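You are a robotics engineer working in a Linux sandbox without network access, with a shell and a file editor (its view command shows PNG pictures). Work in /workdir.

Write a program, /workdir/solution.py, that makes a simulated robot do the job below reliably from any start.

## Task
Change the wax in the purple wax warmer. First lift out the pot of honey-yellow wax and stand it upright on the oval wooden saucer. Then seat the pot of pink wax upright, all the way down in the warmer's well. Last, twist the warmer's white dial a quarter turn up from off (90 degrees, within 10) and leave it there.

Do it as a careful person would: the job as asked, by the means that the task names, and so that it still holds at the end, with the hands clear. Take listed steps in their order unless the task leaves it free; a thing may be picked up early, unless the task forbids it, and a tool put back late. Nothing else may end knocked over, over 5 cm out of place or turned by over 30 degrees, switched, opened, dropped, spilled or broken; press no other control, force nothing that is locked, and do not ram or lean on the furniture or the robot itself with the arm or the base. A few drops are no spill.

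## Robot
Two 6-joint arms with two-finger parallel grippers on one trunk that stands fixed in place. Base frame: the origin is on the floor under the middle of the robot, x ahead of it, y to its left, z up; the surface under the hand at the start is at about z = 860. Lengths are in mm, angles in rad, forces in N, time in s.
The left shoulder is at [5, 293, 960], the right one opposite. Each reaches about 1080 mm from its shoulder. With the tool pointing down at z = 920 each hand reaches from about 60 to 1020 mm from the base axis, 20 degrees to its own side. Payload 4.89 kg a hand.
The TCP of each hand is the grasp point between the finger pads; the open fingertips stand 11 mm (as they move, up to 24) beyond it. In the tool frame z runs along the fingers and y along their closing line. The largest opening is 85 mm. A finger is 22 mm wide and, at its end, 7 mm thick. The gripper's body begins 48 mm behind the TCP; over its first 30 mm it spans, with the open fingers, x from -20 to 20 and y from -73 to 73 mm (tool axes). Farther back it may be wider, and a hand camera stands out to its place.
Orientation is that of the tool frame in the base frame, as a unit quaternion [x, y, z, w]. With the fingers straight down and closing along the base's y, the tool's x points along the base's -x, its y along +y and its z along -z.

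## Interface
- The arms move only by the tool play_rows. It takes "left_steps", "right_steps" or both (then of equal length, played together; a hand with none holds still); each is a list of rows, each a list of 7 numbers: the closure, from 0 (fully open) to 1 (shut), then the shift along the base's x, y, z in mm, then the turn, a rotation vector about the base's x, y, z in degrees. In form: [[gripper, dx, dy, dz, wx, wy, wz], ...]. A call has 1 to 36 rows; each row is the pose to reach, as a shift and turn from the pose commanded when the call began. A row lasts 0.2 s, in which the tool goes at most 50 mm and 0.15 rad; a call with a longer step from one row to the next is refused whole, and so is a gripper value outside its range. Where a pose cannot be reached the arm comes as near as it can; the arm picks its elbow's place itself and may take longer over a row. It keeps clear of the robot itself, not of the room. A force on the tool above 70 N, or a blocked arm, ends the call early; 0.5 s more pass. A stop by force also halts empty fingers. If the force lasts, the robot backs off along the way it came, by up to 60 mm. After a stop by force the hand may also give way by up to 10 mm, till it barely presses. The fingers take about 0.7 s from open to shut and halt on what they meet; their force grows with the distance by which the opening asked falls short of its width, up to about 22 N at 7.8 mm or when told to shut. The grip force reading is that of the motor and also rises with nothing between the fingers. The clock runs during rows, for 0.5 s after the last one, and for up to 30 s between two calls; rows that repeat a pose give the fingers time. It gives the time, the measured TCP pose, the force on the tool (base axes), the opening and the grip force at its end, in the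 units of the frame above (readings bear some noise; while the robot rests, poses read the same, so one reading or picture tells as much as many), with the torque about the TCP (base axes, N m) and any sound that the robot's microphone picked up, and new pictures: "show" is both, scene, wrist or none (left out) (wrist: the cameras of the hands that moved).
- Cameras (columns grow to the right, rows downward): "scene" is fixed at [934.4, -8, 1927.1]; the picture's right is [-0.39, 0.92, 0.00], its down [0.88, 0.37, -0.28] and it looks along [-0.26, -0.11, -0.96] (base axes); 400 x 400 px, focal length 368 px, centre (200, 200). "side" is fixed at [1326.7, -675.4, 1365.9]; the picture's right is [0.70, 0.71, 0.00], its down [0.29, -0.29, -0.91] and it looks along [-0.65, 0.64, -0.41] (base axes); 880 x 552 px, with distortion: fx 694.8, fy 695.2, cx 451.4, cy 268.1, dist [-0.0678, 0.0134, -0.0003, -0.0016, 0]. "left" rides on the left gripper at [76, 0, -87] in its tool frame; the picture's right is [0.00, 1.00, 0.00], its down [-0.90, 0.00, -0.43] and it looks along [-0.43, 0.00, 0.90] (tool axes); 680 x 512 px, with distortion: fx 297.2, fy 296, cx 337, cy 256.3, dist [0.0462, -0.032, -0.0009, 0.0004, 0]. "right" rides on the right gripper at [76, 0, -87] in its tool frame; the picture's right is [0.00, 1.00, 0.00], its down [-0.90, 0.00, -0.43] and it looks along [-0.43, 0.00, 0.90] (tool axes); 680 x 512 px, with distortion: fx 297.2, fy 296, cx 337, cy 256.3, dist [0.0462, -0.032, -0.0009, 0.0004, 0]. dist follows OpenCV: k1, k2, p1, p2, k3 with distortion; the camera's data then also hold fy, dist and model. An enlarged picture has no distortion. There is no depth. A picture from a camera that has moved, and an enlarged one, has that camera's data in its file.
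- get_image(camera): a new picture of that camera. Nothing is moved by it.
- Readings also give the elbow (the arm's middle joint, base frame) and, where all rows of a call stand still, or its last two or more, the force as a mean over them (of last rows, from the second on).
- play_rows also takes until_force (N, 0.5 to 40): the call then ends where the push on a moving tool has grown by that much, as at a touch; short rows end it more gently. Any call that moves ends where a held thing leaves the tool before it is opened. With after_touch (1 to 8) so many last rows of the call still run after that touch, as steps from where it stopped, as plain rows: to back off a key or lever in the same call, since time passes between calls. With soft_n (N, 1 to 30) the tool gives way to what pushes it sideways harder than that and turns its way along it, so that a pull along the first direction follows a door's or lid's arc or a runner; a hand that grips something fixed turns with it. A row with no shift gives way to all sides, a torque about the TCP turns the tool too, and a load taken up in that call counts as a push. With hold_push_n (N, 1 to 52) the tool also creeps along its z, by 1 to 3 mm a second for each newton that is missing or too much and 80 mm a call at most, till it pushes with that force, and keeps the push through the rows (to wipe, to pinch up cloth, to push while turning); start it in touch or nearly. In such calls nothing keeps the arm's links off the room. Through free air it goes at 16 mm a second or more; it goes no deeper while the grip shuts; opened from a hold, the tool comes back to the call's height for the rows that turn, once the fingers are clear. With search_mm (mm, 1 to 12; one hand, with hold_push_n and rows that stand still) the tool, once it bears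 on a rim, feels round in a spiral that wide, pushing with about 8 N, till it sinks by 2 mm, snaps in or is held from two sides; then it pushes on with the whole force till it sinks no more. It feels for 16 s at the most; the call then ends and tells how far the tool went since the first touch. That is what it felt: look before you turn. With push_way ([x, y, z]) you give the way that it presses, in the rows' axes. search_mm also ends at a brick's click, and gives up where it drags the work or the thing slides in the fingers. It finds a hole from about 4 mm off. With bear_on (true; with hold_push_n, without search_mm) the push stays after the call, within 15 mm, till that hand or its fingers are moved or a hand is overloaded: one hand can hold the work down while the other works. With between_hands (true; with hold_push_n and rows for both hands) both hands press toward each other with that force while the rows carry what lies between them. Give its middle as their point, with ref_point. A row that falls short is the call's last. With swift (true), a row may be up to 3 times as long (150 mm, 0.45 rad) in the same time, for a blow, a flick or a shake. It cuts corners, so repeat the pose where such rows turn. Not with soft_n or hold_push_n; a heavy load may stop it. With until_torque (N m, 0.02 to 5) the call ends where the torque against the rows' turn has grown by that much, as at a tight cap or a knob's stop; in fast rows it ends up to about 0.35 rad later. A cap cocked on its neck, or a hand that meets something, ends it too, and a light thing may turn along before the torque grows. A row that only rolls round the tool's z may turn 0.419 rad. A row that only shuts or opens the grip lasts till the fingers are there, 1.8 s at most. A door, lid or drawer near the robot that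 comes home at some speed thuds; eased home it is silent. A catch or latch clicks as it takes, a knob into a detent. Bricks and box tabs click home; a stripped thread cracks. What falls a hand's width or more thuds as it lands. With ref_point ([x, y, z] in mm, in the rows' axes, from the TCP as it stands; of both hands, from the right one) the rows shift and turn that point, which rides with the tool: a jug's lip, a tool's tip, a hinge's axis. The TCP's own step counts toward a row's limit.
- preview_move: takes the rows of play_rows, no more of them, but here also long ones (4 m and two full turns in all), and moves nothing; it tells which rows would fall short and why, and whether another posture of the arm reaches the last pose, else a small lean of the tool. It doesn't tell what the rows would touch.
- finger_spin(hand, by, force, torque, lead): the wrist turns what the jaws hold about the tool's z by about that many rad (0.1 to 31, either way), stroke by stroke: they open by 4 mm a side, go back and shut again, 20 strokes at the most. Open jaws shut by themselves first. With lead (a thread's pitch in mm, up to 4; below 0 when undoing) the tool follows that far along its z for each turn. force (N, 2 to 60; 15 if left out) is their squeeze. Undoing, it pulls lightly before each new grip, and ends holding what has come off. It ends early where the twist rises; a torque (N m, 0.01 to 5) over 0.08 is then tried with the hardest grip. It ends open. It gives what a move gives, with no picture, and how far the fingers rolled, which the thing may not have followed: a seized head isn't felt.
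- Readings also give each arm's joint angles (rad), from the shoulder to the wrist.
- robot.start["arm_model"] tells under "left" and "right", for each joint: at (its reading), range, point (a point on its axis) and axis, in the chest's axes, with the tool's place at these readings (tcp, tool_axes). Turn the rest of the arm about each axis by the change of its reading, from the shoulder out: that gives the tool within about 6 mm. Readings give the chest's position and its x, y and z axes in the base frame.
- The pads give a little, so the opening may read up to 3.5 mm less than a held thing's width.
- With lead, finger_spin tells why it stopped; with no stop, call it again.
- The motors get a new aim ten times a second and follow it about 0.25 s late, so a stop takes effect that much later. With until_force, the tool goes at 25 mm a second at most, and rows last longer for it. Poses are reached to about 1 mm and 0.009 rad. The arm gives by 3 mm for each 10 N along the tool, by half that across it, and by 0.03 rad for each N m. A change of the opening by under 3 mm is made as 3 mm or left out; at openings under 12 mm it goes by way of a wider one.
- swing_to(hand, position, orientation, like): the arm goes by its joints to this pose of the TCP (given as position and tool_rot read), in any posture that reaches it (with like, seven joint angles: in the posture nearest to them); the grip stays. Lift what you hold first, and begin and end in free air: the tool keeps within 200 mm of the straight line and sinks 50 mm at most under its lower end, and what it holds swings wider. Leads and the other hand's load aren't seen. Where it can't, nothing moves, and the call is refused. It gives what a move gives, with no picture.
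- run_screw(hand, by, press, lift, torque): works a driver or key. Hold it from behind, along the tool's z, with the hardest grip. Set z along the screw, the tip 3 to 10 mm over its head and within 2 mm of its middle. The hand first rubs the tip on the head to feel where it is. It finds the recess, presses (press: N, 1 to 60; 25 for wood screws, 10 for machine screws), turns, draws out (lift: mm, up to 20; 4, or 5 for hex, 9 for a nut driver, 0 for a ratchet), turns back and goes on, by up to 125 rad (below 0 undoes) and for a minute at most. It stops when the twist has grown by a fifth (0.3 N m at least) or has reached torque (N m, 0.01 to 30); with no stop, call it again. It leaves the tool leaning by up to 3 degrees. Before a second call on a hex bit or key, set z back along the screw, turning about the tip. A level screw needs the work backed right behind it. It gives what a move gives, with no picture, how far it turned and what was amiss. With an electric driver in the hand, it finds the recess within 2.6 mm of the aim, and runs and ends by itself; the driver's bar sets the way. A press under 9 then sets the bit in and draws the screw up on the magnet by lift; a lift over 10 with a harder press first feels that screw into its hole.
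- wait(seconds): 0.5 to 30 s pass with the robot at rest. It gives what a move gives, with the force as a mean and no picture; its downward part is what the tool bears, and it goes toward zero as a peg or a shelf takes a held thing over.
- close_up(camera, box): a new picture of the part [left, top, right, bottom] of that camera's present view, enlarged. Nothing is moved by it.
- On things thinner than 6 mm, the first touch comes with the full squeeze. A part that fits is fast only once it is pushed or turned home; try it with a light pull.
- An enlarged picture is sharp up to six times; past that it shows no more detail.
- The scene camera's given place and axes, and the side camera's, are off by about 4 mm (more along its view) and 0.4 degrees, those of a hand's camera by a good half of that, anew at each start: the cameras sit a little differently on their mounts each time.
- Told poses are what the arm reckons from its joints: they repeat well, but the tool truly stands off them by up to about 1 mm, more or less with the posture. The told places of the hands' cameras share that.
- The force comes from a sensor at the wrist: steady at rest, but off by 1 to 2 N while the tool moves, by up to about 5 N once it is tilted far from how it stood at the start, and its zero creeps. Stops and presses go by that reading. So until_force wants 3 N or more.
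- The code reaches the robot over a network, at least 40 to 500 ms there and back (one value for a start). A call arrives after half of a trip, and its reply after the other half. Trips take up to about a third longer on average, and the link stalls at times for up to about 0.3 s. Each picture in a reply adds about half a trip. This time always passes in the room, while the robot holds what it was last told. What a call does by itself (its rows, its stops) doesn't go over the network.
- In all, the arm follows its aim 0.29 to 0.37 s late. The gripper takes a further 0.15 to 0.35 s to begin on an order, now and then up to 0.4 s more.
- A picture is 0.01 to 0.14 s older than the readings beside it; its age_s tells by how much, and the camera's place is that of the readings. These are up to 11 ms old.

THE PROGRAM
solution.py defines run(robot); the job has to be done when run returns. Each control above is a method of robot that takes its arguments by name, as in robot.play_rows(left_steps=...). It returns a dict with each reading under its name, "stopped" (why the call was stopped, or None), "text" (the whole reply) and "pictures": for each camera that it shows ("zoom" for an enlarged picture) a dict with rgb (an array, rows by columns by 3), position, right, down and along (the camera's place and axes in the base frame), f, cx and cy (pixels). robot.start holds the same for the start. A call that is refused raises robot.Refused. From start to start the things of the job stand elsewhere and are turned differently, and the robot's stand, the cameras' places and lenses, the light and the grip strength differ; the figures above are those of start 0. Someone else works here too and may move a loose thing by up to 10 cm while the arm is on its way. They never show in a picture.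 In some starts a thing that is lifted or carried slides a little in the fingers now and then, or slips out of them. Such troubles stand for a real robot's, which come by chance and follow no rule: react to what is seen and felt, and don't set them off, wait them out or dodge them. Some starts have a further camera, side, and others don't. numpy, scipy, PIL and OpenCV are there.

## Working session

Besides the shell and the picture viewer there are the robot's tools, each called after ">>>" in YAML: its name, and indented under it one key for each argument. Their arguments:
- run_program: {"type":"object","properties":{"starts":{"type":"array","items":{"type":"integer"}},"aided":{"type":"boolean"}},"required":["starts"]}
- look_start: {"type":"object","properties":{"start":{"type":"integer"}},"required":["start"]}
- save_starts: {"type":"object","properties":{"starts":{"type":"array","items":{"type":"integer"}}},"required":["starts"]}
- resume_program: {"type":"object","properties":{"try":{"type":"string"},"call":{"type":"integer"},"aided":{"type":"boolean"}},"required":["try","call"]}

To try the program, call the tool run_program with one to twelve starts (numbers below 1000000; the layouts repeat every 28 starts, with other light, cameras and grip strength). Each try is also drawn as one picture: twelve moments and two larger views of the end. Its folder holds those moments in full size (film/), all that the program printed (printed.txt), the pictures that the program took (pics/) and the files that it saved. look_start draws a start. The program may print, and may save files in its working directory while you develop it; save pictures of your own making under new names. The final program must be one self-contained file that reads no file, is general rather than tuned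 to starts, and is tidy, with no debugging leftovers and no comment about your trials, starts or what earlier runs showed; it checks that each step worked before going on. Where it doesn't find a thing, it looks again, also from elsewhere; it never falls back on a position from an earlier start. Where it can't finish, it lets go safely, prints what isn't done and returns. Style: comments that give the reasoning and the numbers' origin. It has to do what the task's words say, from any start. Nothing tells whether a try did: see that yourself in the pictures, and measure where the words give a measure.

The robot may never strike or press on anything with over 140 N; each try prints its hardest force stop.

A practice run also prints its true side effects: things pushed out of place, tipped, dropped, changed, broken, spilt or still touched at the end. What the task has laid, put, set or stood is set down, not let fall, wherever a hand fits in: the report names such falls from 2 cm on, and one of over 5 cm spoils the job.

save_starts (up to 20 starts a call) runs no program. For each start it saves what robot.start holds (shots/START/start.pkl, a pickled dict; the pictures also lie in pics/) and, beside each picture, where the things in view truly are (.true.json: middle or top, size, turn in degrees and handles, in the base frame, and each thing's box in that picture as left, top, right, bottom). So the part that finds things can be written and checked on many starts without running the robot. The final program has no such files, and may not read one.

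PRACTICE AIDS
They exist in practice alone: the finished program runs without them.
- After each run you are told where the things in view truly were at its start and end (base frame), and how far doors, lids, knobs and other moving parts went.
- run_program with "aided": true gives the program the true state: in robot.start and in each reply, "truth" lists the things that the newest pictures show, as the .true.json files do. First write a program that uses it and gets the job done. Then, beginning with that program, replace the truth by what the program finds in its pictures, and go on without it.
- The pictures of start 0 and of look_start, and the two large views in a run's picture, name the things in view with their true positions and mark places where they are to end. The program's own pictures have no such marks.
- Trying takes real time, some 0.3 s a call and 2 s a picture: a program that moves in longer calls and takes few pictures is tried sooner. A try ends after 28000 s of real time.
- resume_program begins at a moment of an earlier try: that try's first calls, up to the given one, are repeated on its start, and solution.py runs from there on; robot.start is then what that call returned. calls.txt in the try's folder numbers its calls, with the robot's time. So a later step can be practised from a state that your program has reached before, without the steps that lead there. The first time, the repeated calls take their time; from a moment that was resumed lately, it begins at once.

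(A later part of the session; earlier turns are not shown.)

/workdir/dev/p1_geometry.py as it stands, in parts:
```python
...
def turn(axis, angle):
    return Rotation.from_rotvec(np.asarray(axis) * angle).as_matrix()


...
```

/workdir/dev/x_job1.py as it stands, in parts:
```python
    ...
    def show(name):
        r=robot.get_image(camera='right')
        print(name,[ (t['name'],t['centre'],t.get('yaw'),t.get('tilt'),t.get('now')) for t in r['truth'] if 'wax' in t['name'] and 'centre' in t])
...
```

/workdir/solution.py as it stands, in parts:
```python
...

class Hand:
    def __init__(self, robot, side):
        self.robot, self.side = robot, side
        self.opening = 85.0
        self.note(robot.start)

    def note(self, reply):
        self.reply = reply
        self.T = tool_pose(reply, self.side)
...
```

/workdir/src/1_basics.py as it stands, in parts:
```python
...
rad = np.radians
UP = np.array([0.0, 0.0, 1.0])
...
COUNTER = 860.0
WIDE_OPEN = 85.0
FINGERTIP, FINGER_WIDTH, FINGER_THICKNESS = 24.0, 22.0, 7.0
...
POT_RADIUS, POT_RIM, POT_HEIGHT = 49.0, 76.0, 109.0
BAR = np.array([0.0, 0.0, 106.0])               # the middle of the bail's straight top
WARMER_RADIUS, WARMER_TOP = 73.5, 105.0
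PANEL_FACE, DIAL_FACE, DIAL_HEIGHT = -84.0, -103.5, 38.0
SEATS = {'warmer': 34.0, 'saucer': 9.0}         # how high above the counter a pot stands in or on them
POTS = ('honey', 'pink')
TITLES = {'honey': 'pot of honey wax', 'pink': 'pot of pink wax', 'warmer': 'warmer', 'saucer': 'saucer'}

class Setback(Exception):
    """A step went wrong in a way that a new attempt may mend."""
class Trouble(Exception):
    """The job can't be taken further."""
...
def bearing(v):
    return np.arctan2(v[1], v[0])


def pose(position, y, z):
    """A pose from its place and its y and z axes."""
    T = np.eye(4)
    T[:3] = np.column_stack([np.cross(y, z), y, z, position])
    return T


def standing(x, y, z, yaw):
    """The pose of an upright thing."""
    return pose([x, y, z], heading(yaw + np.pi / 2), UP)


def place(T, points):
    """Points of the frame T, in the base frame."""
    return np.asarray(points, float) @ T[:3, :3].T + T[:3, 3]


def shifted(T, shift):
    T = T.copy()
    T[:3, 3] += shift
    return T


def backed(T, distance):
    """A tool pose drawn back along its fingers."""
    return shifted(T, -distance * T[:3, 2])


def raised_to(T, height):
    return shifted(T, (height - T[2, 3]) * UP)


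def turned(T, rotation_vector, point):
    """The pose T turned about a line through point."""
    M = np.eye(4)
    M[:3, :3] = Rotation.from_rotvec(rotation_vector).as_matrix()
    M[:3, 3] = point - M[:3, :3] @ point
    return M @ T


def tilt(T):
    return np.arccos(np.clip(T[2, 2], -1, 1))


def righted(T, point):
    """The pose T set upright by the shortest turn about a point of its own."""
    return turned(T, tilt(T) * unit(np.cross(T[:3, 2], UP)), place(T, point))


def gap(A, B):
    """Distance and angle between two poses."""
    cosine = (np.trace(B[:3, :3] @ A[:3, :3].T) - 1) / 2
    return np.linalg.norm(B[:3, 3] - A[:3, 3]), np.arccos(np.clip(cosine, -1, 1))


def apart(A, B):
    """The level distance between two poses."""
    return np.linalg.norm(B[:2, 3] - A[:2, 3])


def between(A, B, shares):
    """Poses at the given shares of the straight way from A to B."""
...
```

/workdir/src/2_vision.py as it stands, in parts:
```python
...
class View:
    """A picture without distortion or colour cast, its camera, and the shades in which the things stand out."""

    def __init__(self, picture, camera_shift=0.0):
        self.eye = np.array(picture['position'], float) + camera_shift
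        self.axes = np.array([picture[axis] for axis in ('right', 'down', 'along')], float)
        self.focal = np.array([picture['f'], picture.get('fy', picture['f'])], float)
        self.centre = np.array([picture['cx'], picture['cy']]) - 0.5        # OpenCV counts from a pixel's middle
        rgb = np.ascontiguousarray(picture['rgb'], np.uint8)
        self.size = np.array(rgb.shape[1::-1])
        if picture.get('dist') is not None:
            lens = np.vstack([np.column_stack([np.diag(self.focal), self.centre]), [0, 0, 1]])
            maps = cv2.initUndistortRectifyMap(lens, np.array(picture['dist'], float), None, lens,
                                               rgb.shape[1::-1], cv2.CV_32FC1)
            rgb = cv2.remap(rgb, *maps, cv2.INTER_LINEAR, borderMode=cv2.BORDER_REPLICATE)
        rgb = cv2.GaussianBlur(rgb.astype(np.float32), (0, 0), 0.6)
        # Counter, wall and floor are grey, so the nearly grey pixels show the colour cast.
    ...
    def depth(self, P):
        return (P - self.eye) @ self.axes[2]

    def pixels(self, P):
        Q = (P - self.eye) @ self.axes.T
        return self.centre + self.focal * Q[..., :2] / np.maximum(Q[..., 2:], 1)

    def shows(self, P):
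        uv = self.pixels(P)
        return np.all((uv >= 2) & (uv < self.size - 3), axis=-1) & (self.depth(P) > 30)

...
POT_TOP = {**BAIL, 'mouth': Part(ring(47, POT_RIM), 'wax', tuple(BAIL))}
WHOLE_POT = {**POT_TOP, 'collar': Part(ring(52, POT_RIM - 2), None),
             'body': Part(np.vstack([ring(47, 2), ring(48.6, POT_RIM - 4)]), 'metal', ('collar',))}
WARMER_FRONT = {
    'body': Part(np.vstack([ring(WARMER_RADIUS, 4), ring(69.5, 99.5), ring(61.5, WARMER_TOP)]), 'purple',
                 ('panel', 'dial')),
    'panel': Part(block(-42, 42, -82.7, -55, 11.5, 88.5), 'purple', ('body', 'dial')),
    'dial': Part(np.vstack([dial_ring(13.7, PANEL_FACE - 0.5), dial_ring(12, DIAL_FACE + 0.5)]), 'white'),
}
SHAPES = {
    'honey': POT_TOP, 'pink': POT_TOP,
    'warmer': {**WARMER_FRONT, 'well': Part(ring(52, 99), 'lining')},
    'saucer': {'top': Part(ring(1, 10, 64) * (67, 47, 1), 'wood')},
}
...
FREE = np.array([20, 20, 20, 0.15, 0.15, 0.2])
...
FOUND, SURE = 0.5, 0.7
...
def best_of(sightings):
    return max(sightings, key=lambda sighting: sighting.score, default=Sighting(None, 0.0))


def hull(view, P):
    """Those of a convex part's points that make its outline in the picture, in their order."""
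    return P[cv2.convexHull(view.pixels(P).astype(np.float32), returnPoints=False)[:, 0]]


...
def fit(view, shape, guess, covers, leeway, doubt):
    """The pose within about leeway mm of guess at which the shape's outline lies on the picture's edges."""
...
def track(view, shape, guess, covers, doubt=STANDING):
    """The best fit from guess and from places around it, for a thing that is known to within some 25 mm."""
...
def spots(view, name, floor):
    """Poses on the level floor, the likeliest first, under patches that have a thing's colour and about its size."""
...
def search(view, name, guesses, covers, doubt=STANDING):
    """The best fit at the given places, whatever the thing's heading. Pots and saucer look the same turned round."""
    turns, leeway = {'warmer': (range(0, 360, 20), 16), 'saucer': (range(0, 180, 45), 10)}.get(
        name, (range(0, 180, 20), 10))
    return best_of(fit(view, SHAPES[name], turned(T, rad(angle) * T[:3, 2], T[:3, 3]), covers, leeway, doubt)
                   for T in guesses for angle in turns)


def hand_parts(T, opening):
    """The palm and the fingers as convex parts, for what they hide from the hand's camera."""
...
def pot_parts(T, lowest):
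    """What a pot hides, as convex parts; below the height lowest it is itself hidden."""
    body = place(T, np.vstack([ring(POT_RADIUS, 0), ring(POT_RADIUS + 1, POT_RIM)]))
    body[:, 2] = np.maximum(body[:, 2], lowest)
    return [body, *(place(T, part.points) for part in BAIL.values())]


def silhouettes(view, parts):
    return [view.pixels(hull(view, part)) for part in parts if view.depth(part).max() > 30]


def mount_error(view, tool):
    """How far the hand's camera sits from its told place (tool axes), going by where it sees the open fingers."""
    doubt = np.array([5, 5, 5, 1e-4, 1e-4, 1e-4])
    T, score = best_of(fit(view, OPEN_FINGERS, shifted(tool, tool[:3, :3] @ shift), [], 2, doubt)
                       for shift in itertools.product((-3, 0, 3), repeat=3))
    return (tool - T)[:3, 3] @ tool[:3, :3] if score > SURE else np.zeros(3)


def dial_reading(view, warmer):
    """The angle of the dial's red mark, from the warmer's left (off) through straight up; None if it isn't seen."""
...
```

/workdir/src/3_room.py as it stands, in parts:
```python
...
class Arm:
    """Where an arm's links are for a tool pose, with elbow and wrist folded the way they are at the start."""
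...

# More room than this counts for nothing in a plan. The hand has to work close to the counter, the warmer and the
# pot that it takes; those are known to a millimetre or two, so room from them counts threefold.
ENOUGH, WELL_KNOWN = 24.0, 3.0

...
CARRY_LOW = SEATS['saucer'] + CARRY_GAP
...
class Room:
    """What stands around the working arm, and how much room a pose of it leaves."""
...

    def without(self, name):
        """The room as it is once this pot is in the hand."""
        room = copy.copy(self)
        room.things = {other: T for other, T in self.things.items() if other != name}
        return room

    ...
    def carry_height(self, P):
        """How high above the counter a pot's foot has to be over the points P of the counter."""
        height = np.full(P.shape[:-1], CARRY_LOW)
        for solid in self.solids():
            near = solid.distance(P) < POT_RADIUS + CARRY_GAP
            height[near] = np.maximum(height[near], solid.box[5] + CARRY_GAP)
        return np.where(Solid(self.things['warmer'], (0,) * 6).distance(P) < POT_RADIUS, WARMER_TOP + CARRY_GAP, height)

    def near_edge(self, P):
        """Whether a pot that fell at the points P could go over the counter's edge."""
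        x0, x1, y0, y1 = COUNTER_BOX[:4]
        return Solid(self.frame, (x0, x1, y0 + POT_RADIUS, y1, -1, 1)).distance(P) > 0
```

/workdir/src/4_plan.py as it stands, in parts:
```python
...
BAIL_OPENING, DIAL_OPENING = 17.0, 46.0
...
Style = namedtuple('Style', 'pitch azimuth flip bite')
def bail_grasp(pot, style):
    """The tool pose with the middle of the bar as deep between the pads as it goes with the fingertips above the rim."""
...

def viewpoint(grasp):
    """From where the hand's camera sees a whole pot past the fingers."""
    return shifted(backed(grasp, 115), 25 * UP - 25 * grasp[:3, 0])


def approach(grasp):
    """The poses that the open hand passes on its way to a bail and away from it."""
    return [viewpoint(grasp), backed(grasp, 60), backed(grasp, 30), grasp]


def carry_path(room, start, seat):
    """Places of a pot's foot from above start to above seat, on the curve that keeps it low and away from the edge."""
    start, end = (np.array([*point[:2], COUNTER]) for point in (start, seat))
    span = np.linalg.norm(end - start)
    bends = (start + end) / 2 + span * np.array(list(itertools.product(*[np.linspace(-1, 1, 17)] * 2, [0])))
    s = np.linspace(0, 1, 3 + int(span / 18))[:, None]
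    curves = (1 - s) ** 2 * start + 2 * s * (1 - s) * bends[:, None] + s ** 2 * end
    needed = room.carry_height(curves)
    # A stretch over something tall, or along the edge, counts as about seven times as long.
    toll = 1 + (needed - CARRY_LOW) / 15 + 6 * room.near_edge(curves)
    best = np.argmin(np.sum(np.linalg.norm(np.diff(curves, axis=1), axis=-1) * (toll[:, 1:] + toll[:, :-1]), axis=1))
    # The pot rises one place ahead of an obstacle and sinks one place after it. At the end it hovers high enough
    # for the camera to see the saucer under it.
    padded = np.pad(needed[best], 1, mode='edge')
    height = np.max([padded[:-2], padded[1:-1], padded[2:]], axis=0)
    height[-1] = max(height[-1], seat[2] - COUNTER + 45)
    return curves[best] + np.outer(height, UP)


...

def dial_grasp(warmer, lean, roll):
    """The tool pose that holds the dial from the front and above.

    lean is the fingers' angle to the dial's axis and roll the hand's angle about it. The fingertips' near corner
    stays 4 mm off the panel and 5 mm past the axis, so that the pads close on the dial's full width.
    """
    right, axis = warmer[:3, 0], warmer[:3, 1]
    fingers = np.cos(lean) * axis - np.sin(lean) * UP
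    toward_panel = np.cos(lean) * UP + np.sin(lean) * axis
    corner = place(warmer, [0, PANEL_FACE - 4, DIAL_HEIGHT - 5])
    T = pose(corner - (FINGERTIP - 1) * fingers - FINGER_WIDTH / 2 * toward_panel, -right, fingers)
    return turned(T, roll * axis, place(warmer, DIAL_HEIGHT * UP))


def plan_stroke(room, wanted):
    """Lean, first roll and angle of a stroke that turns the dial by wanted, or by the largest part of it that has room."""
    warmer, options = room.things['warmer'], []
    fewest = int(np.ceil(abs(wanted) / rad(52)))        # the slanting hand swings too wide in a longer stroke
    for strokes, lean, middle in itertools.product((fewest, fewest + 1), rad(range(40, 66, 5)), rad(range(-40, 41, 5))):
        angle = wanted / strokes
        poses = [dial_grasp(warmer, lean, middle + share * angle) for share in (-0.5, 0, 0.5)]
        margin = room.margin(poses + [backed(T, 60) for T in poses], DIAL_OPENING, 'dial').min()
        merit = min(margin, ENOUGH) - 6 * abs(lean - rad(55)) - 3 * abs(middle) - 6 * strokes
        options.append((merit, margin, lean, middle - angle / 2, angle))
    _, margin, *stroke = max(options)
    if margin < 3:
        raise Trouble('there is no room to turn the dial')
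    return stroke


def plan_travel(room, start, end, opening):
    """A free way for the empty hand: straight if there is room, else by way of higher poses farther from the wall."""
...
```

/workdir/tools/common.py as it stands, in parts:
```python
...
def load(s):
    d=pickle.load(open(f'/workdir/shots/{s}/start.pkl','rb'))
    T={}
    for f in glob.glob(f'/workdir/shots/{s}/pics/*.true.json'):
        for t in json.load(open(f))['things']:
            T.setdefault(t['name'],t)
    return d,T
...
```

```bash
cd /workdir; python - <<'E'
import re
p='src/4_plan.py'; s=open(p).read()
a=s.index('def carry_path'); b=s.index('def dial_grasp')
new='''class Carry:
    """The way of a pot from where it is to above the point seat, in a room that no longer counts the pot."""

    def __init__(self, room, pot, seat):
        self.room, self.seat = room, seat
        self.path = self.low_path(place(pot, BAR))
        # A pot that leans is first raised as it is, and then set upright about its bar.
        self.raised = shifted(pot, self.path[0] + BAR - place(pot, BAR))
        self.upright = righted(self.raised, BAR)

    def low_path(self, start):
        """Places of the pot's foot, on the curve that best keeps it low and away from the counter's edge."""
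        start, end = (np.array([*point[:2], COUNTER]) for point in (start, self.seat))
        span = np.linalg.norm(end - start)
        bends = (start + end) / 2 + span * np.array(list(itertools.product(*[np.linspace(-1, 1, 17)] * 2, [0])))
        s = np.linspace(0, 1, 3 + int(span / 18))[:, None]
        curves = (1 - s) ** 2 * start + 2 * s * (1 - s) * bends[:, None] + s ** 2 * end
        needed = self.room.carry_height(curves)
        # A stretch over something tall, or along the edge, counts as about seven times as long.
        toll = 1 + (needed - CARRY_LOW) / 15 + 6 * self.room.near_edge(curves)
        lengths = np.linalg.norm(np.diff(curves, axis=1), axis=-1)
        best = np.argmin(np.sum(lengths * (toll[:, 1:] + toll[:, :-1]), axis=1))
        # The pot rises one place ahead of an obstacle and sinks one place after it. At the end it hovers high
        # enough for the camera to see the saucer under it.
        padded = np.pad(needed[best], 1, mode='edge')
        height = np.max([padded[:-2], padded[1:-1], padded[2:]], axis=0)
        height[-1] = max(height[-1], self.seat[2] - COUNTER + 45)
        return curves[best] + np.outer(height, UP)

    def plan(self, load, to_beat=0.0):
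        """The merit and the pot's poses of the best carry for a pot that has the pose load in the tool frame.

        What is free is how far the pot is turned on the way. The merit is the margin, less a little for the turn.
        """
        best, grip = (to_beat, None), np.linalg.inv(load)
        for spin in rad(sorted(range(-135, 136, 15), key=abs)):
            cost = 1.5 * abs(spin)
            if ENOUGH - cost <= best[0]:
                break
            yaws = bearing(self.upright[:3, 0]) + np.linspace(0, spin, len(self.path))
            margin = min(self.room.margin(approach(standing(*self.seat, yaws[-1]) @ grip), BAIL_OPENING).min(), ENOUGH)
            if margin - cost > best[0]:
                way = np.array([self.raised, *(standing(*point, yaw) for point, yaw in zip(self.path, yaws))])
                margin = min(margin, self.room.margin(way @ grip, 0).min())
                if margin - cost > best[0]:
                    best = (margin - cost, way)
        return best


def plan_grasp(room, name, seat):
    """The style of grasp that leaves the most room from the pick to the release at seat."""
    pot = room.things[name]
    carry = Carry(room.without(name), pot, seat)
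    outward = bearing(pot[:3, 3] - room.arm.shoulder)
    # A leaning pot calls for a wider choice. Otherwise the fingers slope by about 40 degrees: flatter, the hand's
    # body comes down on the counter; steeper, the rim keeps the bar from getting deep between the pads.
    pitches, bites = (range(20, 86, 8), (27, 14)) if tilt(pot) > LEANING else ((35, 38, 42, 48, 56), (27,))
    picks = []
    for pitch, swing, flip, bite in itertools.product(rad(pitches), rad(np.arange(-90, 91, 7.5)), (1, -1), bites):
        style = Style(pitch, outward + swing, flip, bite)
        grasp = bail_grasp(pot, style)
        across = np.linalg.norm(np.cross(grasp[:3, 2], pot[:3, 0]))
        if across > 0.65 and grasp[:3, 2] @ pot[:3, 2] < 0:
            # Best is a deep grip square to the bar, pointing away from the shoulder.
            picks.append((style, grasp, 10 * across + 0.8 * grip_depth(grasp, pot) - abs(swing)))
    if not picks:
        raise Trouble(f'the bail of the {TITLES[name]} cannot be got at')
    styles, grasps, likings = zip(*picks)
    loads = np.linalg.inv(grasps) @ pot
    approaches = room.margin([T for grasp in grasps for T in approach(grasp)], BAIL_OPENING, name)
    lifts = carry.room.margin(carry.raised @ np.linalg.inv(loads), 0)
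    margins = np.minimum(np.minimum(approaches.reshape(len(picks), -1).min(1), lifts), ENOUGH)
    best = (-np.inf, None)
    for k in np.argsort(-margins - likings):
        if margins[k] > LEAST and margins[k] + likings[k] > best[0]:
            merit, way = carry.plan(loads[k], max(best[0] - likings[k], LEAST))
            if way is not None:
                best = (min(merit, margins[k]) + likings[k], styles[k])
    if best[1] is None:
        raise Trouble(f'there is no room to move the {TITLES[name]}')
    return best[1]


'''
s=s[:a]+new+s[b:]
s=s.replace('''def viewpoint(grasp):''','''def grip_depth(tool, pot):
    """How far the fingertips reach past the middle of the bar."""
    return FINGERTIP + (tool[:3, 3] - place(pot, BAR)) @ tool[:3, 2]


def viewpoint(grasp):''')
s=s.replace("    if margin < 3:\n","    if margin < LEAST:\n")
open(p,'w').write(s)
p='src/3_room.py'; s=open(p).read()
s=s.replace('''# More room than this counts for nothing in a plan. The hand has to work close to the counter, the warmer and the
# pot that it takes; those are known to a millimetre or two, so room from them counts threefold.
ENOUGH, WELL_KNOWN = 24.0, 3.0''','''# A plan needs the least margin, and more than enough counts for nothing. The hand has to work close to the counter,
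# the warmer and the pot that it takes; those are known to a millimetre or two, so room from them counts threefold.
LEAST, ENOUGH, WELL_KNOWN = 3.0, 24.0, 3.0''')
open(p,'w').write(s)
p='src/1_basics.py'; s=open(p).read()
s=s.replace("POTS = ('honey', 'pink')\n","LEANING = rad(4)                                # a smaller tilt can't be told from upright in a picture\nPOTS = ('honey', 'pink')\n")
open(p,'w').write(s)
E
cat > src/5_hand.py <<'E'
# ------------------------------------------------------------------------------------------------------ moving

class Hand:
    """One arm with its gripper and camera, moved by poses."""

    def __init__(self, robot, side):
        self.robot, self.side, self.opening = robot, side, WIDE_OPEN
        self.arm = Arm(robot.start, side)
        self.note(robot.start)
        self.home = self.T
        self.mount = mount_error(View(robot.start['pictures'][side]), self.T)

    def note(self, reply):
        self.T = np.eye(4)
        self.T[:3, :3] = Rotation.from_quat(reply[self.side + '_tool_rot']).as_matrix()
        self.T[:3, 3] = reply[self.side + '_position']
        self.width = reply[self.side + '_width']

    def view(self):
        picture = self.robot.get_image(camera=self.side)['pictures'][self.side]
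        return View(picture, self.T[:3, :3] @ self.mount, hand_parts(self.T, self.width))

    def play(self, poses, **options):
        """Plays one row for each pose. Returns why the robot stopped, or None."""
        rows = [[1 - self.opening / WIDE_OPEN, *(T[:3, 3] - self.T[:3, 3]),
                 *Rotation.from_matrix(T[:3, :3] @ self.T[:3, :3].T).as_rotvec(degrees=True)] for T in poses]
        reply = self.robot.play_rows(**{self.side + '_steps': np.round(rows, 3).tolist()}, **options)
        self.note(reply)
        return reply['stopped']

    def follow(self, way, step, **options):
        """Goes through the poses, easing in and out, by at most step mm a row. Returns why it stopped, or None."""
        way = [self.T, *way]
        gaps = np.array([gap(A, B) for A, B in zip(way, way[1:])])
        # Turning is paced so that a point 300 mm from the TCP goes no faster than the TCP may.
        clock = np.r_[0, np.cumsum(np.maximum(gaps[:, 0], 300 * gaps[:, 1]) / step + 1e-6)]
        count = int(np.ceil(clock[-1])) + 2
        pace = np.minimum(np.minimum(np.arange(1, count + 1), np.arange(count, 0, -1)), 3)
        ticks = np.interp(np.cumsum(pace) / pace.sum() * clock[-1], clock, np.arange(len(way)))
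        legs = np.minimum(ticks.astype(int), len(way) - 2)
        poses = np.array([between(way[k], way[k + 1], [tick - k])[0] for tick, k in zip(ticks, legs)])
        for part in np.array_split(poses, np.ceil(count / 36)):
            stopped = self.play(part, **options)
            if stopped:
                return stopped
        return None

    def move(self, way, step=BRISK):
        """Goes through the poses in free air, and checks that it got there."""
        stopped = self.follow(way, step)
        distance, angle = gap(self.T, way[-1])
        if stopped or distance > 6 or angle > 0.05:
            raise Setback(f'the hand did not get where it should ({stopped or "it fell short"})')

    def feel(self, target):
        """Creeps toward target until it touches something. Returns by how much it fell short."""
        self.follow([target], CREEP, until_force=TOUCH)
        return gap(self.T, target)[0]

    def grip(self, opening):
        self.opening = opening
        self.play([self.T] * 2)
E
python - <<'E'
p='/workdir/src/5_hand.py'; s=open(p).read()
s=s.replace('''class Hand:''','''# Steps in mm a row, of the 50 allowed: for the empty hand, with a pot, near things, and up to a touch.
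BRISK, STEADY, SLOW, CREEP = 36.0, 28.0, 14.0, 4.0
TOUCH = 4.5             # N; the force reading wanders by 2 N while the hand moves


class Hand:''')
open(p,'w').write(s)
p='/workdir/src/2_vision.py'; s=open(p).read()
s=s.replace('''    """A picture without distortion or colour cast, its camera, and the shades in which the things stand out."""

    def __init__(self, picture, camera_shift=0.0):
''','''    """A picture without distortion or colour cast, its camera, and the shades in which the things stand out.

    camera_shift corrects the camera's told place; in_front holds convex parts that are right before the lens.
    """

    def __init__(self, picture, camera_shift=0.0, in_front=()):
        self.in_front = list(in_front)
''')
s=s.replace('''def silhouettes(view, parts):
    return [view.pixels(hull(view, part)) for part in parts if view.depth(part).max() > 30]''','''def silhouettes(view, parts=()):
    """The outlines in the picture of the given parts and of what is right before the lens."""
    return [view.pixels(hull(view, part)) for part in [*view.in_front, *parts] if view.depth(part).max() > 30]''')
open(p,'w').write(s)
E
cat > src/6_watch.py <<'E'
class Watch:
    """Keeps track of where the things are."""

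    def __init__(self, robot):
        self.robot, self.things = robot, {}
        self.cameras = [camera for camera in ('scene', 'side') if camera in robot.start['pictures']]
        self.shifts = {camera: np.zeros(3) for camera in self.cameras}

    def floor(self, T):
        """The height at which a pot stands at the place of T."""
        for base, seat in SEATS.items():
            if base in self.things and apart(T, self.things[base]) < 35:
                return COUNTER + seat
        return COUNTER

    def covers(self, view, name):
        """The outlines of what may hide a thing: the fingers, and pots that are on it or nearer to the camera."""
        parts = []
        for other in POTS:
            if other != name and other in self.things and name in self.things:
                pot = self.things[other]
                mine, theirs = (np.linalg.norm(T[:2, 3] - view.eye[:2]) for T in (self.things[name], pot))
                if theirs < mine + POT_RADIUS:
                    sunk = 'warmer' in self.things and apart(pot, self.things['warmer']) < 35
                    parts += pot_parts(pot, COUNTER + WARMER_TOP * sunk)
        return silhouettes(view, parts)

    def spot(self, view, name):
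        """The best sighting of a thing: where it was, or else wherever its colour shows."""
        covers, sighting = self.covers(view, name), best_of([])
        if name in self.things:
            sighting = track(view, SHAPES[name], self.things[name], covers)
        if sighting.score < SURE:
            guesses = spots(view, name, COUNTER)
            if name in POTS:
                guesses += [T for T in spots(view, name, COUNTER + SEATS['warmer']) if self.floor(T) > COUNTER]
                guesses = [raised_to(T, self.floor(T)) for T in guesses]
            sighting = best_of([sighting, search(view, name, guesses, covers)])
        return sighting

    def see(self, view, name):
        """Places a thing by a picture from the hand. Returns whether it was seen."""
        sighting = self.spot(view, name)
        if sighting.score >= (FOUND if name == 'warmer' else SURE):     # much of the warmer's outline is in shadow
            self.things[name] = sighting.pose
            return True
        return False

    def glance(self, camera, names):
        """Looks for things with a fixed camera, and returns those that were seen.

        Such a camera is too coarse to better a known place, so it only tells of things that are new or have been moved.
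        """
        view = View(self.robot.get_image(camera=camera)['pictures'][camera], self.shifts[camera])
        seen = []
        for name in names:
            T, score = self.spot(view, name)
            if score >= FOUND and name in self.things and apart(T, self.things[name]) < 15:
                seen.append(name)
            elif score >= 0.8 * FOUND:
                T, score = self.zoom_in(camera, view, name, T)
                if score >= (FOUND if name == 'warmer' else SURE):
                    self.things[name] = T
                    seen.append(name)
        return seen

    def zoom_in(self, camera, view, name, guess):
        """The sighting of a thing in an enlarged picture of the 260 mm around guess."""
        middle = guess[:3, 3] + 50 * UP
        half = int(130 * view.focal[0] / view.depth(middle))
        u, v = np.clip(view.pixels(middle), half, view.size - half).astype(int).tolist()
        reply = self.robot.close_up(camera=camera, box=[u - half, v - half, u + half, v + half])
        zoom = View(reply['pictures']['zoom'], self.shifts[camera])
        return search(zoom, name, [guess], self.covers(zoom, name))

    def see_held(self, view, name, tool):
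        """Places a pot that hangs in the hand, and may have slid toward the fingertips. Returns whether it was seen."""
        guesses = [shifted(self.things[name], slide * tool[:3, 2]) for slide in (0, 6, 12, 18)]
        T, score = best_of(fit(view, WHOLE_POT, guess, silhouettes(view), 6, FREE) for guess in guesses)
        if score >= FOUND:
            self.things[name] = T if tilt(T) > LEANING else righted(T, POT_RIM * UP)
        return score >= FOUND
E
cat > src/7_job.py <<'E'
# ----------------------------------------------------------------------------------------------------- the job

ATTEMPTS = 8
QUARTER_TURN = rad(90)


class Job:
    def __init__(self, robot):
        self.watch = Watch(robot)
        self.things = self.watch.things
        self.hands = [Hand(robot, side) for side in ('left', 'right')]
        self.hand = self.room = None
        self.anchored = False
        self.held = self.load = None    # the pot in the hand, and its pose in the tool frame
        self.trail = []                 # that pot's poses since it was lifted

    # Finding the things

    def survey(self):
        """Finds all the things, and gives the job to the arm that is nearer to the warmer."""
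        names = ['warmer', 'saucer', *POTS]
        seen = self.watch.glance('scene', names)
        for name in names:
            if name not in seen:
                self.find(name)
        self.hand, idle = sorted(self.hands, key=lambda hand: np.linalg.norm(
            hand.arm.shoulder - self.things['warmer'][:3, 3]))
        self.room = Room(self.things, self.hand.arm, idle.arm, idle.T)

    def find(self, name):
        """Looks for a thing with one camera after the other, and then again with the hands drawn back and swung aside."""
        def seen(hands):
            return (any(self.watch.see(hand.view(), name) for hand in hands)
                    or any(self.watch.glance(camera, [name]) for camera in self.watch.cameras))

        hands = [self.hand] if self.hand else self.hands
        if seen(hands):
            return
        if self.hand:
            self.travel(self.hand.home, BAIL_OPENING)
        for hand, swing in itertools.product(hands, rad([0, -35, 35])):
            hand.move([turned(shifted(hand.home, (-70, 0, 0)), swing * UP, hand.home[:3, 3])])
            found = seen([hand])
            hand.move([hand.home])
            if found:
                return
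        raise Trouble(f'the {TITLES[name]} is nowhere to be seen')

    def anchor(self, view):
        """Places the room by the first close sight of the warmer, which also shows how the scene camera is off."""
        coarse = self.things['warmer']
        if not self.watch.see(view, 'warmer'):
            raise Setback('the warmer was not seen from close by')
        self.room.frame, self.anchored = self.things['warmer'], True
        shift = (self.things['warmer'] - coarse)[:3, 3] * (1, 1, 0)
        if np.linalg.norm(shift) < 25:
            self.watch.shifts['scene'] = shift
            for name in ('saucer', 'pink'):
                self.things[name] = shifted(self.things[name], shift)

    # Moves that all steps share

    def travel(self, target, opening):
        way = plan_travel(self.room, self.hand.T, target, max(opening, self.hand.width))
        self.hand.opening = opening
        self.hand.move(way[1:])

    def release(self):
        """Opens the fingers, if they are shut, and draws them back as far as there is room."""
        hand = self.hand
        if hand.opening == 0:
            hand.grip(max(BAIL_OPENING, hand.width + 11))
        self.held = None
        way = approach(hand.T)[-2::-1]
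        margins = Room.margin(self.room.without(*POTS), [hand.T, *way], hand.opening, 'dial')
        way = list(itertools.takewhile(lambda step: step[1] >= min(margins[0], LEAST), zip(way, margins[1:])))
        if way:
            hand.follow([T for T, _ in way], SLOW)

    def let_go(self):
        """Sets a held pot down at the last place on its way where it can stand, and draws the hand back."""
        if self.held and self.holding():
            here = int(np.argmin([gap(T, self.things[self.held])[0] for T in self.trail]))
            way = []
            for T in self.trail[here::-1]:
                way.append(T @ np.linalg.inv(self.load))
                if self.can_stand(T):
                    break
            self.hand.follow(way, SLOW)
            self.lower()
        if self.held:
            pot = self.hand.T @ self.load
            self.things[self.held] = raised_to(righted(pot, BAR), self.watch.floor(pot))
        self.release()

    def persist(self, step, *arguments):
        """Tries a step until it has worked."""
        for attempt in range(ATTEMPTS):
            try:
                return step(*arguments, again=attempt > 0)
            except Setback as setback:
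                print(f'Trying again: {setback}.')
                self.let_go()
        raise Trouble(f'it went wrong {ATTEMPTS} times')

    # Moving a pot

    def transfer(self, name, base, again):
        if again:
            self.find(name)
            self.find(base)
        self.take(name, self.reach_for(name, base))
        self.carry(base)
        self.seat(base)
        self.things[name] = raised_to(self.things[name], self.seat_point(base)[2])
        self.release()
        self.check_seated(name, base)

    def seat_point(self, base):
        return np.array([*self.things[base][:2, 3], COUNTER + SEATS[base]])

    def reach_for(self, name, base):
        """Brings the hand before the pot's bail, and returns a style of grasp that suits where things are by then."""
        for _ in range(ATTEMPTS):
            planned = dict(self.things)
            style = plan_grasp(self.room, name, self.seat_point(base))
            self.travel(viewpoint(bail_grasp(self.things[name], style)), BAIL_OPENING)
            view = self.hand.view()
            if not self.watch.see(view, name):
                self.find(name)
                continue
            if not self.anchored:
                self.anchor(view)
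            self.watch.glance('scene', [other for other in ('saucer', *POTS) if other != name])
            if (gap(planned[name], self.things[name])[1] < rad(10)
                    and all(apart(planned[other], T) < 20 for other, T in self.things.items())):
                return style
        raise Setback(f'the {TITLES[name]} was not seen to stay in one place')

    def take(self, name, style):
        """Takes a last look from 60 mm, and grips the bar."""
        hand, expected = self.hand, self.things[name]
        hand.move([backed(bail_grasp(expected, style), 60)], STEADY)
        if not self.watch.see(hand.view(), name):
            raise Setback(f'the {TITLES[name]} was not seen before the fingers')
        distance, angle = gap(expected, self.things[name])
        if distance > 10 or angle > rad(8):
            raise Setback(f'the {TITLES[name]} is no longer where it was')
        grasp = bail_grasp(self.things[name], style)
        hand.move([backed(grasp, 45)], SLOW)
        if hand.feel(grasp) > 4:
            raise Setback('the fingers met something on their way to the bail')
        hand.grip(0)
        if not self.holding():
            raise Setback('the fingers did not close on the bar')
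        # The pads centre the bar between them.
        self.held, self.load = name, np.linalg.inv(hand.T) @ self.things[name]
        self.load[1, 3] -= place(self.load, BAR)[1]
        self.trail = [self.things[name]]

    def holding(self):
        return 3 < self.hand.width < 9      # the bar reads 5 to 6 mm

    def carry_through(self, poses, step=STEADY):
        self.trail += list(poses)
        try:
            self.hand.move(poses @ np.linalg.inv(self.load), step)
        finally:
            self.things[self.held] = self.hand.T @ self.load
            if not self.holding():
                raise Setback(f'the {TITLES[self.held]} slipped out of the fingers')

    def see_load(self):
        """Sees how the pot hangs in the hand by now, and returns the view."""
        view = self.hand.view()
        if not self.watch.see_held(view, self.held, self.hand.T):
            raise Setback(f'the {TITLES[self.held]} was not seen in the hand')
        self.load = np.linalg.inv(self.hand.T) @ self.things[self.held]
        return view

    def can_stand(self, T):
        """Whether the held pot could be set down on the counter under the pose T, with room for the hand."""
        room, down = self.room.without(self.held), raised_to(T, COUNTER)
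        return (room.carry_height(down[None, :3, 3])[0] == CARRY_LOW and not room.near_edge(down[:3, 3])
                and apart(T, self.things['saucer']) > 120 and tilt(T) < LEANING
                and room.margin(approach(down @ np.linalg.inv(self.load)), BAIL_OPENING).min() > LEAST)

    def carry(self, base):
        """Carries the held pot until it is seen to hover over the base."""
        for _ in range(3):
            way = Carry(self.room.without(self.held), self.things[self.held], self.seat_point(base)).plan(self.load)[1]
            if way is None:
                raise Setback(f'there is no room to carry the {TITLES[self.held]} as it is held')
            if base == 'warmer':
                # Over the warmer a fall would be a long one, so the hold is checked at the last low place.
                last = next((k + 1 for k in reversed(range(len(way))) if self.can_stand(way[k])), 0)
                if last:
                    before = grip_depth(np.eye(4), self.load)
                    self.carry_through(way[:last])
                    self.see_load()
                    if grip_depth(np.eye(4), self.load) < before - 7:
                        raise Setback(f'the {TITLES[self.held]} has slid toward the fingertips')
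                    way = way[last:]
            self.carry_through(way)
            if not (self.watch.see(self.see_load(), base) or self.watch.glance('scene', [base])):
                raise Setback(f'the {TITLES[base]} was not seen under the pot')
            if apart(self.things[self.held], self.things[base]) < 25:
                return
        raise Setback(f'the {TITLES[base]} was not seen to stay in one place')

    def lower(self):
        """Lowers the held pot until it bears on something. Returns how far that is above its floor."""
        pot = self.hand.T @ self.load
        floor = self.watch.floor(pot)
        self.hand.feel(shifted(self.hand.T, (floor - 8 - pot[2, 3]) * UP))
        self.things[self.held] = self.hand.T @ self.load
        return self.things[self.held][2, 3] - floor

    def seat(self, base):
        """Centres the hovering pot over the base, and lowers it on to it."""
        for _ in range(3):
            pot = self.things[self.held]
            hover = standing(*self.seat_point(base)[:2], pot[2, 3], bearing(pot[:3, 0]))
            # 20 mm of the way down are kept for feeling, in case the pot slides just now.
            top = WARMER_TOP if base == 'warmer' else SEATS[base]
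            self.carry_through(np.array([hover, raised_to(hover, min(hover[2, 3], COUNTER + top + 20))]), SLOW)
            short = self.lower()
            if not self.holding():
                raise Setback(f'the {TITLES[self.held]} slipped out of the fingers')
            if short < 25:      # a slide in the fingers accounts for that much; on the warmer's rim it would be 65
                return
            self.carry_through(hover[None], SLOW)
            self.watch.see(self.see_load(), base)
        raise Setback(f'the {TITLES[self.held]} does not go down')

    def check_seated(self, name, base):
        """Checks that the pot stands upright in the middle of its base, and at the base's own height."""
        view = self.hand.view()
        if not self.watch.see(view, name):
            raise Setback(f'the {TITLES[name]} was not seen on the {TITLES[base]}')
        pot = fit(view, POT_TOP, self.things[name], silhouettes(view), 4, FREE).pose
        off = self.things[name][:3, 3] - self.seat_point(base)
        if tilt(pot) > LEANING or abs(place(pot, BAR)[2] - BAR[2] - self.seat_point(base)[2]) > 5 or np.hypot(*off[:2]) > 12:
            raise Setback(f'the {TITLES[name]} does not stand properly on the {TITLES[base]}')

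    # The dial

    def read_dial(self):
        """Places the warmer anew by its front, and returns the angle of the dial's mark."""
        view = self.hand.view()
        warmer, score = track(view, WARMER_FRONT, self.things['warmer'], self.watch.covers(view, 'warmer'))
        angle = dial_reading(view, warmer) if score >= FOUND else None
        if angle is None:
            raise Setback("the dial's mark was not seen")
        self.things['warmer'] = warmer
        return angle

    def turn_dial(self, again):
        """Turns the dial stroke by stroke until its mark is seen to stand at a quarter turn."""
        hand, angle = self.hand, 0.0
        if again:
            self.find('warmer')
        for _ in range(ATTEMPTS):
            lean, roll, stroke = plan_stroke(self.room, QUARTER_TURN - angle)
            self.travel(backed(dial_grasp(self.things['warmer'], lean, roll), 45), DIAL_OPENING)
            planned, angle = angle, self.read_dial()
            if abs(angle - planned) < rad(4):
                if hand.feel(dial_grasp(self.things['warmer'], lean, roll)) > 5:
                    raise Setback('the fingers met something on their way to the dial')
                hand.grip(0)
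                if not 21 < hand.width < 30:        # the dial reads 24 to 26 mm
                    raise Setback('the fingers did not close on the dial')
                axis, point = self.things['warmer'][:3, 1], place(self.things['warmer'], DIAL_HEIGHT * UP)
                hand.move([turned(hand.T, share * stroke * axis, point) for share in np.linspace(0.1, 1, 10)], 20)
                hand.grip(DIAL_OPENING)
                hand.move([backed(hand.T, 45)], SLOW)
                angle = self.read_dial()
            if abs(angle - QUARTER_TURN) < rad(3.5):    # the mark is read to about a degree
                return
        raise Trouble(f'the dial stays at {np.degrees(angle):.0f} degrees')


def run(robot):
    steps = [('stand the pot of honey wax on the saucer', Job.transfer, 'honey', 'saucer'),
             ('seat the pot of pink wax in the warmer', Job.transfer, 'pink', 'warmer'),
             ('turn the dial a quarter turn up', Job.turn_dial)]
    job = Job(robot)
    try:
        job.survey()
        while steps:
            task, step, *arguments = steps[0]
            job.persist(step.__get__(job), *arguments)
            print(f'Done: {task}.')
            steps.pop(0)
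        job.travel(job.hand.home, DIAL_OPENING)
    except (Setback, Trouble, robot.Refused) as trouble:
        print(f'Giving up: {trouble}.')
        if job.hand:
            job.let_go()
    for task, *_ in steps:
        print(f'Not done: {task}.')
E
python - <<'E'
p='/workdir/src/3_room.py'; s=open(p).read()
s=s.replace('''    def without(self, name):
        """The room as it is once this pot is in the hand."""
        room = copy.copy(self)
        room.things = {other: T for other, T in self.things.items() if other != name}''','''    def without(self, *names):
        """The room with these pots left out, as is right for one that is in the hand."""
        room = copy.copy(self)
        room.things = {name: T for name, T in self.things.items() if name not in names}''')
open(p,'w').write(s)
E
cat > tools/log.py <<'E'


# ===== dev only: logging =====
import json as _json, time as _time
_LOG = open('log.txt', 'w')
def _log(*a):
    print(*a, file=_LOG, flush=True)
def _p(T):
    return 'None' if T is None else '%s y%.0f t%.1f' % (np.round(T[:3, 3], 1), np.degrees(bearing(T[:3, 0])), np.degrees(tilt(T)))
_play = Hand.play
_STATE = {'t': 0}
_note = Hand.note
def _note2(self, reply):
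    _note(self, reply); self.reply = reply; _STATE['t'] = reply['time_s']
Hand.note = _note2
def _play2(self, poses, **o):
    r = _play(self, poses, **o)
    _log('   t%.1f n%d %s err %.1f %.3f w%.1f F%s %s' % (self.reply['time_s'], len(poses), np.round(self.T[:3, 3], 1), *gap(self.T, poses[-1]), self.width, self.reply[self.side + '_force'], (r or '')[:110]),
         *[l for l in self.reply['text'].split('\n') if not l.startswith(('left', 'right', 'time_s', 'chest', 'stopped', 'truth'))])
    return r
Hand.play = _play2
_view = Hand.view
_FR = []
def _view2(self):
    v = _view(self)
    _FR.append(dict(side=self.side, T=self.T.tolist(), w=self.width, mount=list(self.mount), things={k: T.tolist() for k, T in _STATE.get('things', {}).items()}))
    _json.dump(_FR, open('frames.json', 'w'))
    _log('  view #%d' % (len(_FR) - 1))
    return v
Hand.view = _view2
def _wrap(cls, name, show):
    f = getattr(cls, name) if cls else globals()[name]
    def g(*a, **k):
        t0 = _time.process_time()
        r = f(*a, **k)
        _log('  %s %s (%.1fs)' % (name, show(a, r), _time.process_time() - t0))
        return r
    setattr(cls, name, g) if cls else globals().__setitem__(name, g)
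def _enter(cls, name):
    f = getattr(cls, name)
    def g(self, *a, **k):
        _STATE['things'] = self.things
        _log(name.upper(), *[x for x in a if isinstance(x, str)])
        try:
            return f(self, *a, **k)
        except Exception as e:
            _log(' !!', name, repr(e)); raise
    setattr(cls, name, g)
_wrap(Watch, 'spot', lambda a, r: '%s s%.2f %s' % (a[2], r.score, _p(r.pose)))
_wrap(Watch, 'zoom_in', lambda a, r: '%s s%.2f %s' % (a[3], r.score, _p(r.pose)))
_wrap(Watch, 'see_held', lambda a, r: '%s %s depth %.1f' % (r, _p(a[0].things[a[2]]), grip_depth(a[3], a[0].things[a[2]])))
_wrap(None, 'plan_grasp', lambda a, r: '%s %s' % (np.degrees(r[:2]).round(), r[2:]))
_wrap(None, 'plan_travel', lambda a, r: 'n%d m%.0f' % (len(r), a[0].margin(r, a[3]).min()))
_wrap(None, 'plan_stroke', lambda a, r: np.degrees(r).round())
_wrap(Job, 'read_dial', lambda a, r: '%.1f %s' % (np.degrees(r), _p(a[0].things['warmer'])))
_wrap(Job, 'lower', lambda a, r: '%.1f' % r)
for _n in 'survey find anchor release let_go reach_for take carry seat check_seated turn_dial'.split():
    _enter(Job, _n)
E
cat > tools/build.sh <<'E'
#!/bin/bash
# build.sh [extra files...]  -> solution.py
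cd /workdir
python - "$@" <<'P'
import glob,sys
parts=[open(f).read().strip('\n') for f in sorted(glob.glob('src/*.py'))+sys.argv[1:]]
open('solution.py','w').write('\n\n\n'.join(parts)+'\n')
P
python -m py_compile solution.py && wc -l solution.py
E
chmod +x tools/build.sh; tools/build.sh tools/log.py
```

```text
1278 solution.py
```

>>> run_program:
  starts: [40,41]

```text
start 40: the program ran to its end; ended at 114 s after 55 calls; force stops 0; side effects: none; picture: runs/007_start40/film.png
truly, at the start (base frame, mm): honey wax pot middle [997.0, -148.0, 948.0], turned -45.0 degrees; soap saucer middle [541.0, -200.0, 864.0], turned -152.0 degrees; rose wax pot middle [687.0, -412.0, 915.0], turned -22.0 degrees; wax warmer well top [997.0, -148.0, 894.0], turned -45.0 degrees; wax warmer dial middle [931.0, -215.0, 898.0], turned to 0.0 degrees (shut 0.0, open 180.0); skin care fridge door middle [584.0, 103.0, 991.0], turned to 0.0 degrees (shut 0.0, open 110.0); eye gel jar middle [636.0, 212.0, 1010.0], turned -45.0 degrees; clay mask jar cap middle [566.0, -42.0, 902.0], turned -45.0 degrees; jade face stone middle [500.0, 26.0, 864.0], turned -30.0 degrees; serum bottle middle [693.0, 156.0, 1030.0], turned -45.0 degrees; gold ring middle [690.0, 276.0, 1282.0], turned -41.0 degrees; clay mask jar middle [566.0, -42.0, 882.0], turned -45.0 degrees; skin care fridge middle [668.0, 187.0, 995.0], turned -45.0 degrees; jewellery chest bottom drawer middle [743.0, 263.0, 1285.0], slid to 0.0 (shut 0.0, open 90.0); jewellery chest middle drawer middle [743.0, 263.0, 1327.0], slid to 0.0 (shut 0.0, open 90.0); jewellery chest top drawer middle [743.0, 263.0, 1369.0], slid to 0.0 (shut 0.0, open 90.0)
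truly, at the end (base frame, mm): honey wax pot middle [542.0, -199.0, 924.0], turned -90.0 degrees; soap saucer middle [541.0, -200.0, 864.0], turned -152.0 degrees; rose wax pot middle [997.0, -148.0, 949.0], turned -22.0 degrees; wax warmer dial middle [930.0, -215.0, 898.0], turned to 90.3 degrees (shut 0.0, open 180.0); skin care fridge door middle [584.0, 103.0, 991.0], turned to 0.0 degrees (shut 0.0, open 110.0); eye gel jar middle [636.0, 212.0, 1010.0], turned -45.0 degrees; clay mask jar cap middle [566.0, -42.0, 902.0], turned -45.0 degrees; jade face stone middle [500.0, 26.0, 864.0], turned -30.0 degrees; serum bottle middle [693.0, 156.0, 1030.0], turned -45.0 degrees; gold ring middle [690.0, 276.0, 1282.0], turned -41.0 degrees; clay mask jar middle [566.0, -42.0, 882.0], turned -45.0 degrees; skin care fridge middle [668.0, 187.0, 995.0], turned -45.0 degrees; jewellery chest bottom drawer middle [743.0, 263.0, 1285.0], slid to 0.0 (shut 0.0, open 90.0); jewellery chest middle drawer middle [743.0, 263.0, 1327.0], slid to 0.0 (shut 0.0, open 90.0); jewellery chest top drawer middle [743.0, 263.0, 1369.0], slid to 0.0 (shut 0.0, open 90.0); jewellery chest middle [746.0, 265.0, 1335.0], turned -45.0 degrees
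truly, parts that move: wax warmer dial turns from 0 (shut) to 180 (open) degrees: 0 at the start, 0 to 90.3 on the way, 90.3 at the end; skin care fridge door turns from 0 (shut) to 110 (open) degrees: 0 at the start, 0 to 0 on the way, 0 at the end; jewellery chest bottom drawer slides from 0 (shut) to 90 (open) mm: 0 at the start, 0 to 0 on the way, 0 at the end; jewellery chest middle drawer slides from 0 (shut) to 90 (open) mm: 0 at the start, 0 to 0 on the way, 0 at the end; jewellery chest top drawer slides from 0 (shut) to 90 (open) mm: 0 at the start, 0 to 0 on the way, 0 at the end; facial steamer nozzle turns from -25 (shut) to 20 (open) degrees: 0.2 at the start, 0.2 to 0.2 on the way, 0.2 at the end; facial steamer switch turns from -11 (shut) to 11 (open) degrees: -11 at the start, -11 to -11 on the way, -11 at the end; make-up chest top drawer slides from 0 (shut) to 540 (open) mm: 0 at the start, 0 to 0 on the way, 0 at the end
Done: stand the pot of honey wax on the saucer.
Done: seat the pot of pink wax in the warmer.
Done: turn the dial a quarter turn up.

start 41: the program ran to its end; ended at 100 s after 54 calls; force stops 0; side effects: none; picture: runs/007_start41/film.png
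truly, at the start (base frame, mm): honey wax pot middle [997.0, -148.0, 948.0], turned -45.0 degrees; soap saucer middle [538.0, -247.0, 864.0], turned -72.0 degrees; rose wax pot middle [878.0, -495.0, 915.0], turned -13.0 degrees; wax warmer dial middle [931.0, -215.0, 898.0], turned to 0.0 degrees (shut 0.0, open 180.0); skin care fridge door middle [584.0, 103.0, 991.0], turned to 0.0 degrees (shut 0.0, open 110.0); eye gel jar middle [636.0, 212.0, 1010.0], turned -45.0 degrees; serum bottle middle [693.0, 156.0, 1030.0], turned -45.0 degrees; clay mask jar cap middle [566.0, -42.0, 902.0], turned -45.0 degrees; jade face stone middle [500.0, 26.0, 864.0], turned -30.0 degrees; skin care fridge middle [668.0, 187.0, 995.0], turned -45.0 degrees; clay mask jar middle [566.0, -42.0, 882.0], turned -45.0 degrees; jewellery chest bottom drawer middle [743.0, 263.0, 1285.0], slid to 0.0 (shut 0.0, open 90.0); jewellery chest middle drawer middle [743.0, 263.0, 1327.0], slid to 0.0 (shut 0.0, open 90.0); jewellery chest top drawer middle [743.0, 263.0, 1369.0], slid to 0.0 (shut 0.0, open 90.0); jewellery chest middle [746.0, 265.0, 1335.0], turned -45.0 degrees
truly, at the end (base frame, mm): honey wax pot middle [539.0, -247.0, 924.0], turned -29.0 degrees; soap saucer middle [538.0, -247.0, 864.0], turned -72.0 degrees; rose wax pot middle [998.0, -149.0, 949.0], turned -28.0 degrees; wax warmer dial middle [931.0, -216.0, 898.0], turned to 90.2 degrees (shut 0.0, open 180.0); skin care fridge door middle [584.0, 103.0, 991.0], turned to 0.0 degrees (shut 0.0, open 110.0); eye gel jar middle [636.0, 212.0, 1010.0], turned -45.0 degrees; serum bottle middle [693.0, 156.0, 1030.0], turned -45.0 degrees; clay mask jar cap middle [566.0, -42.0, 902.0], turned -45.0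 degrees; jade face stone middle [500.0, 26.0, 864.0], turned -30.0 degrees; skin care fridge middle [668.0, 187.0, 995.0], turned -45.0 degrees; clay mask jar middle [566.0, -42.0, 882.0], turned -45.0 degrees; jewellery chest bottom drawer middle [743.0, 263.0, 1285.0], slid to 0.0 (shut 0.0, open 90.0); jewellery chest middle drawer middle [743.0, 263.0, 1327.0], slid to 0.0 (shut 0.0, open 90.0); jewellery chest top drawer middle [743.0, 263.0, 1369.0], slid to 0.0 (shut 0.0, open 90.0); jewellery chest middle [746.0, 265.0, 1335.0], turned -45.0 degrees
truly, parts that move: wax warmer dial turns from 0 (shut) to 180 (open) degrees: 0 at the start, 0 to 90.2 on the way, 90.2 at the end; skin care fridge door turns from 0 (shut) to 110 (open) degrees: 0 at the start, 0 to 0 on the way, 0 at the end; jewellery chest bottom drawer slides from 0 (shut) to 90 (open) mm: 0 at the start, 0 to 0 on the way, 0 at the end; jewellery chest middle drawer slides from 0 (shut) to 90 (open) mm: 0 at the start, 0 to 0 on the way, 0 at the end; jewellery chest top drawer slides from 0 (shut) to 90 (open) mm: 0 at the start, 0 to 0 on the way, 0 at the end; facial steamer nozzle turns from -25 (shut) to 20 (open) degrees: 0.2 at the start, 0.2 to 0.2 on the way, 0.2 at the end; facial steamer switch turns from -11 (shut) to 11 (open) degrees: -11 at the start, -11 to -11 on the way, -11 at the end; make-up chest top drawer slides from 0 (shut) to 540 (open) mm: 0 at the start, 0 to 0 on the way, 0 at the end
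Done: stand the pot of honey wax on the saucer.
Done: seat the pot of pink wax in the warmer.
Done: turn the dial a quarter turn up.
```

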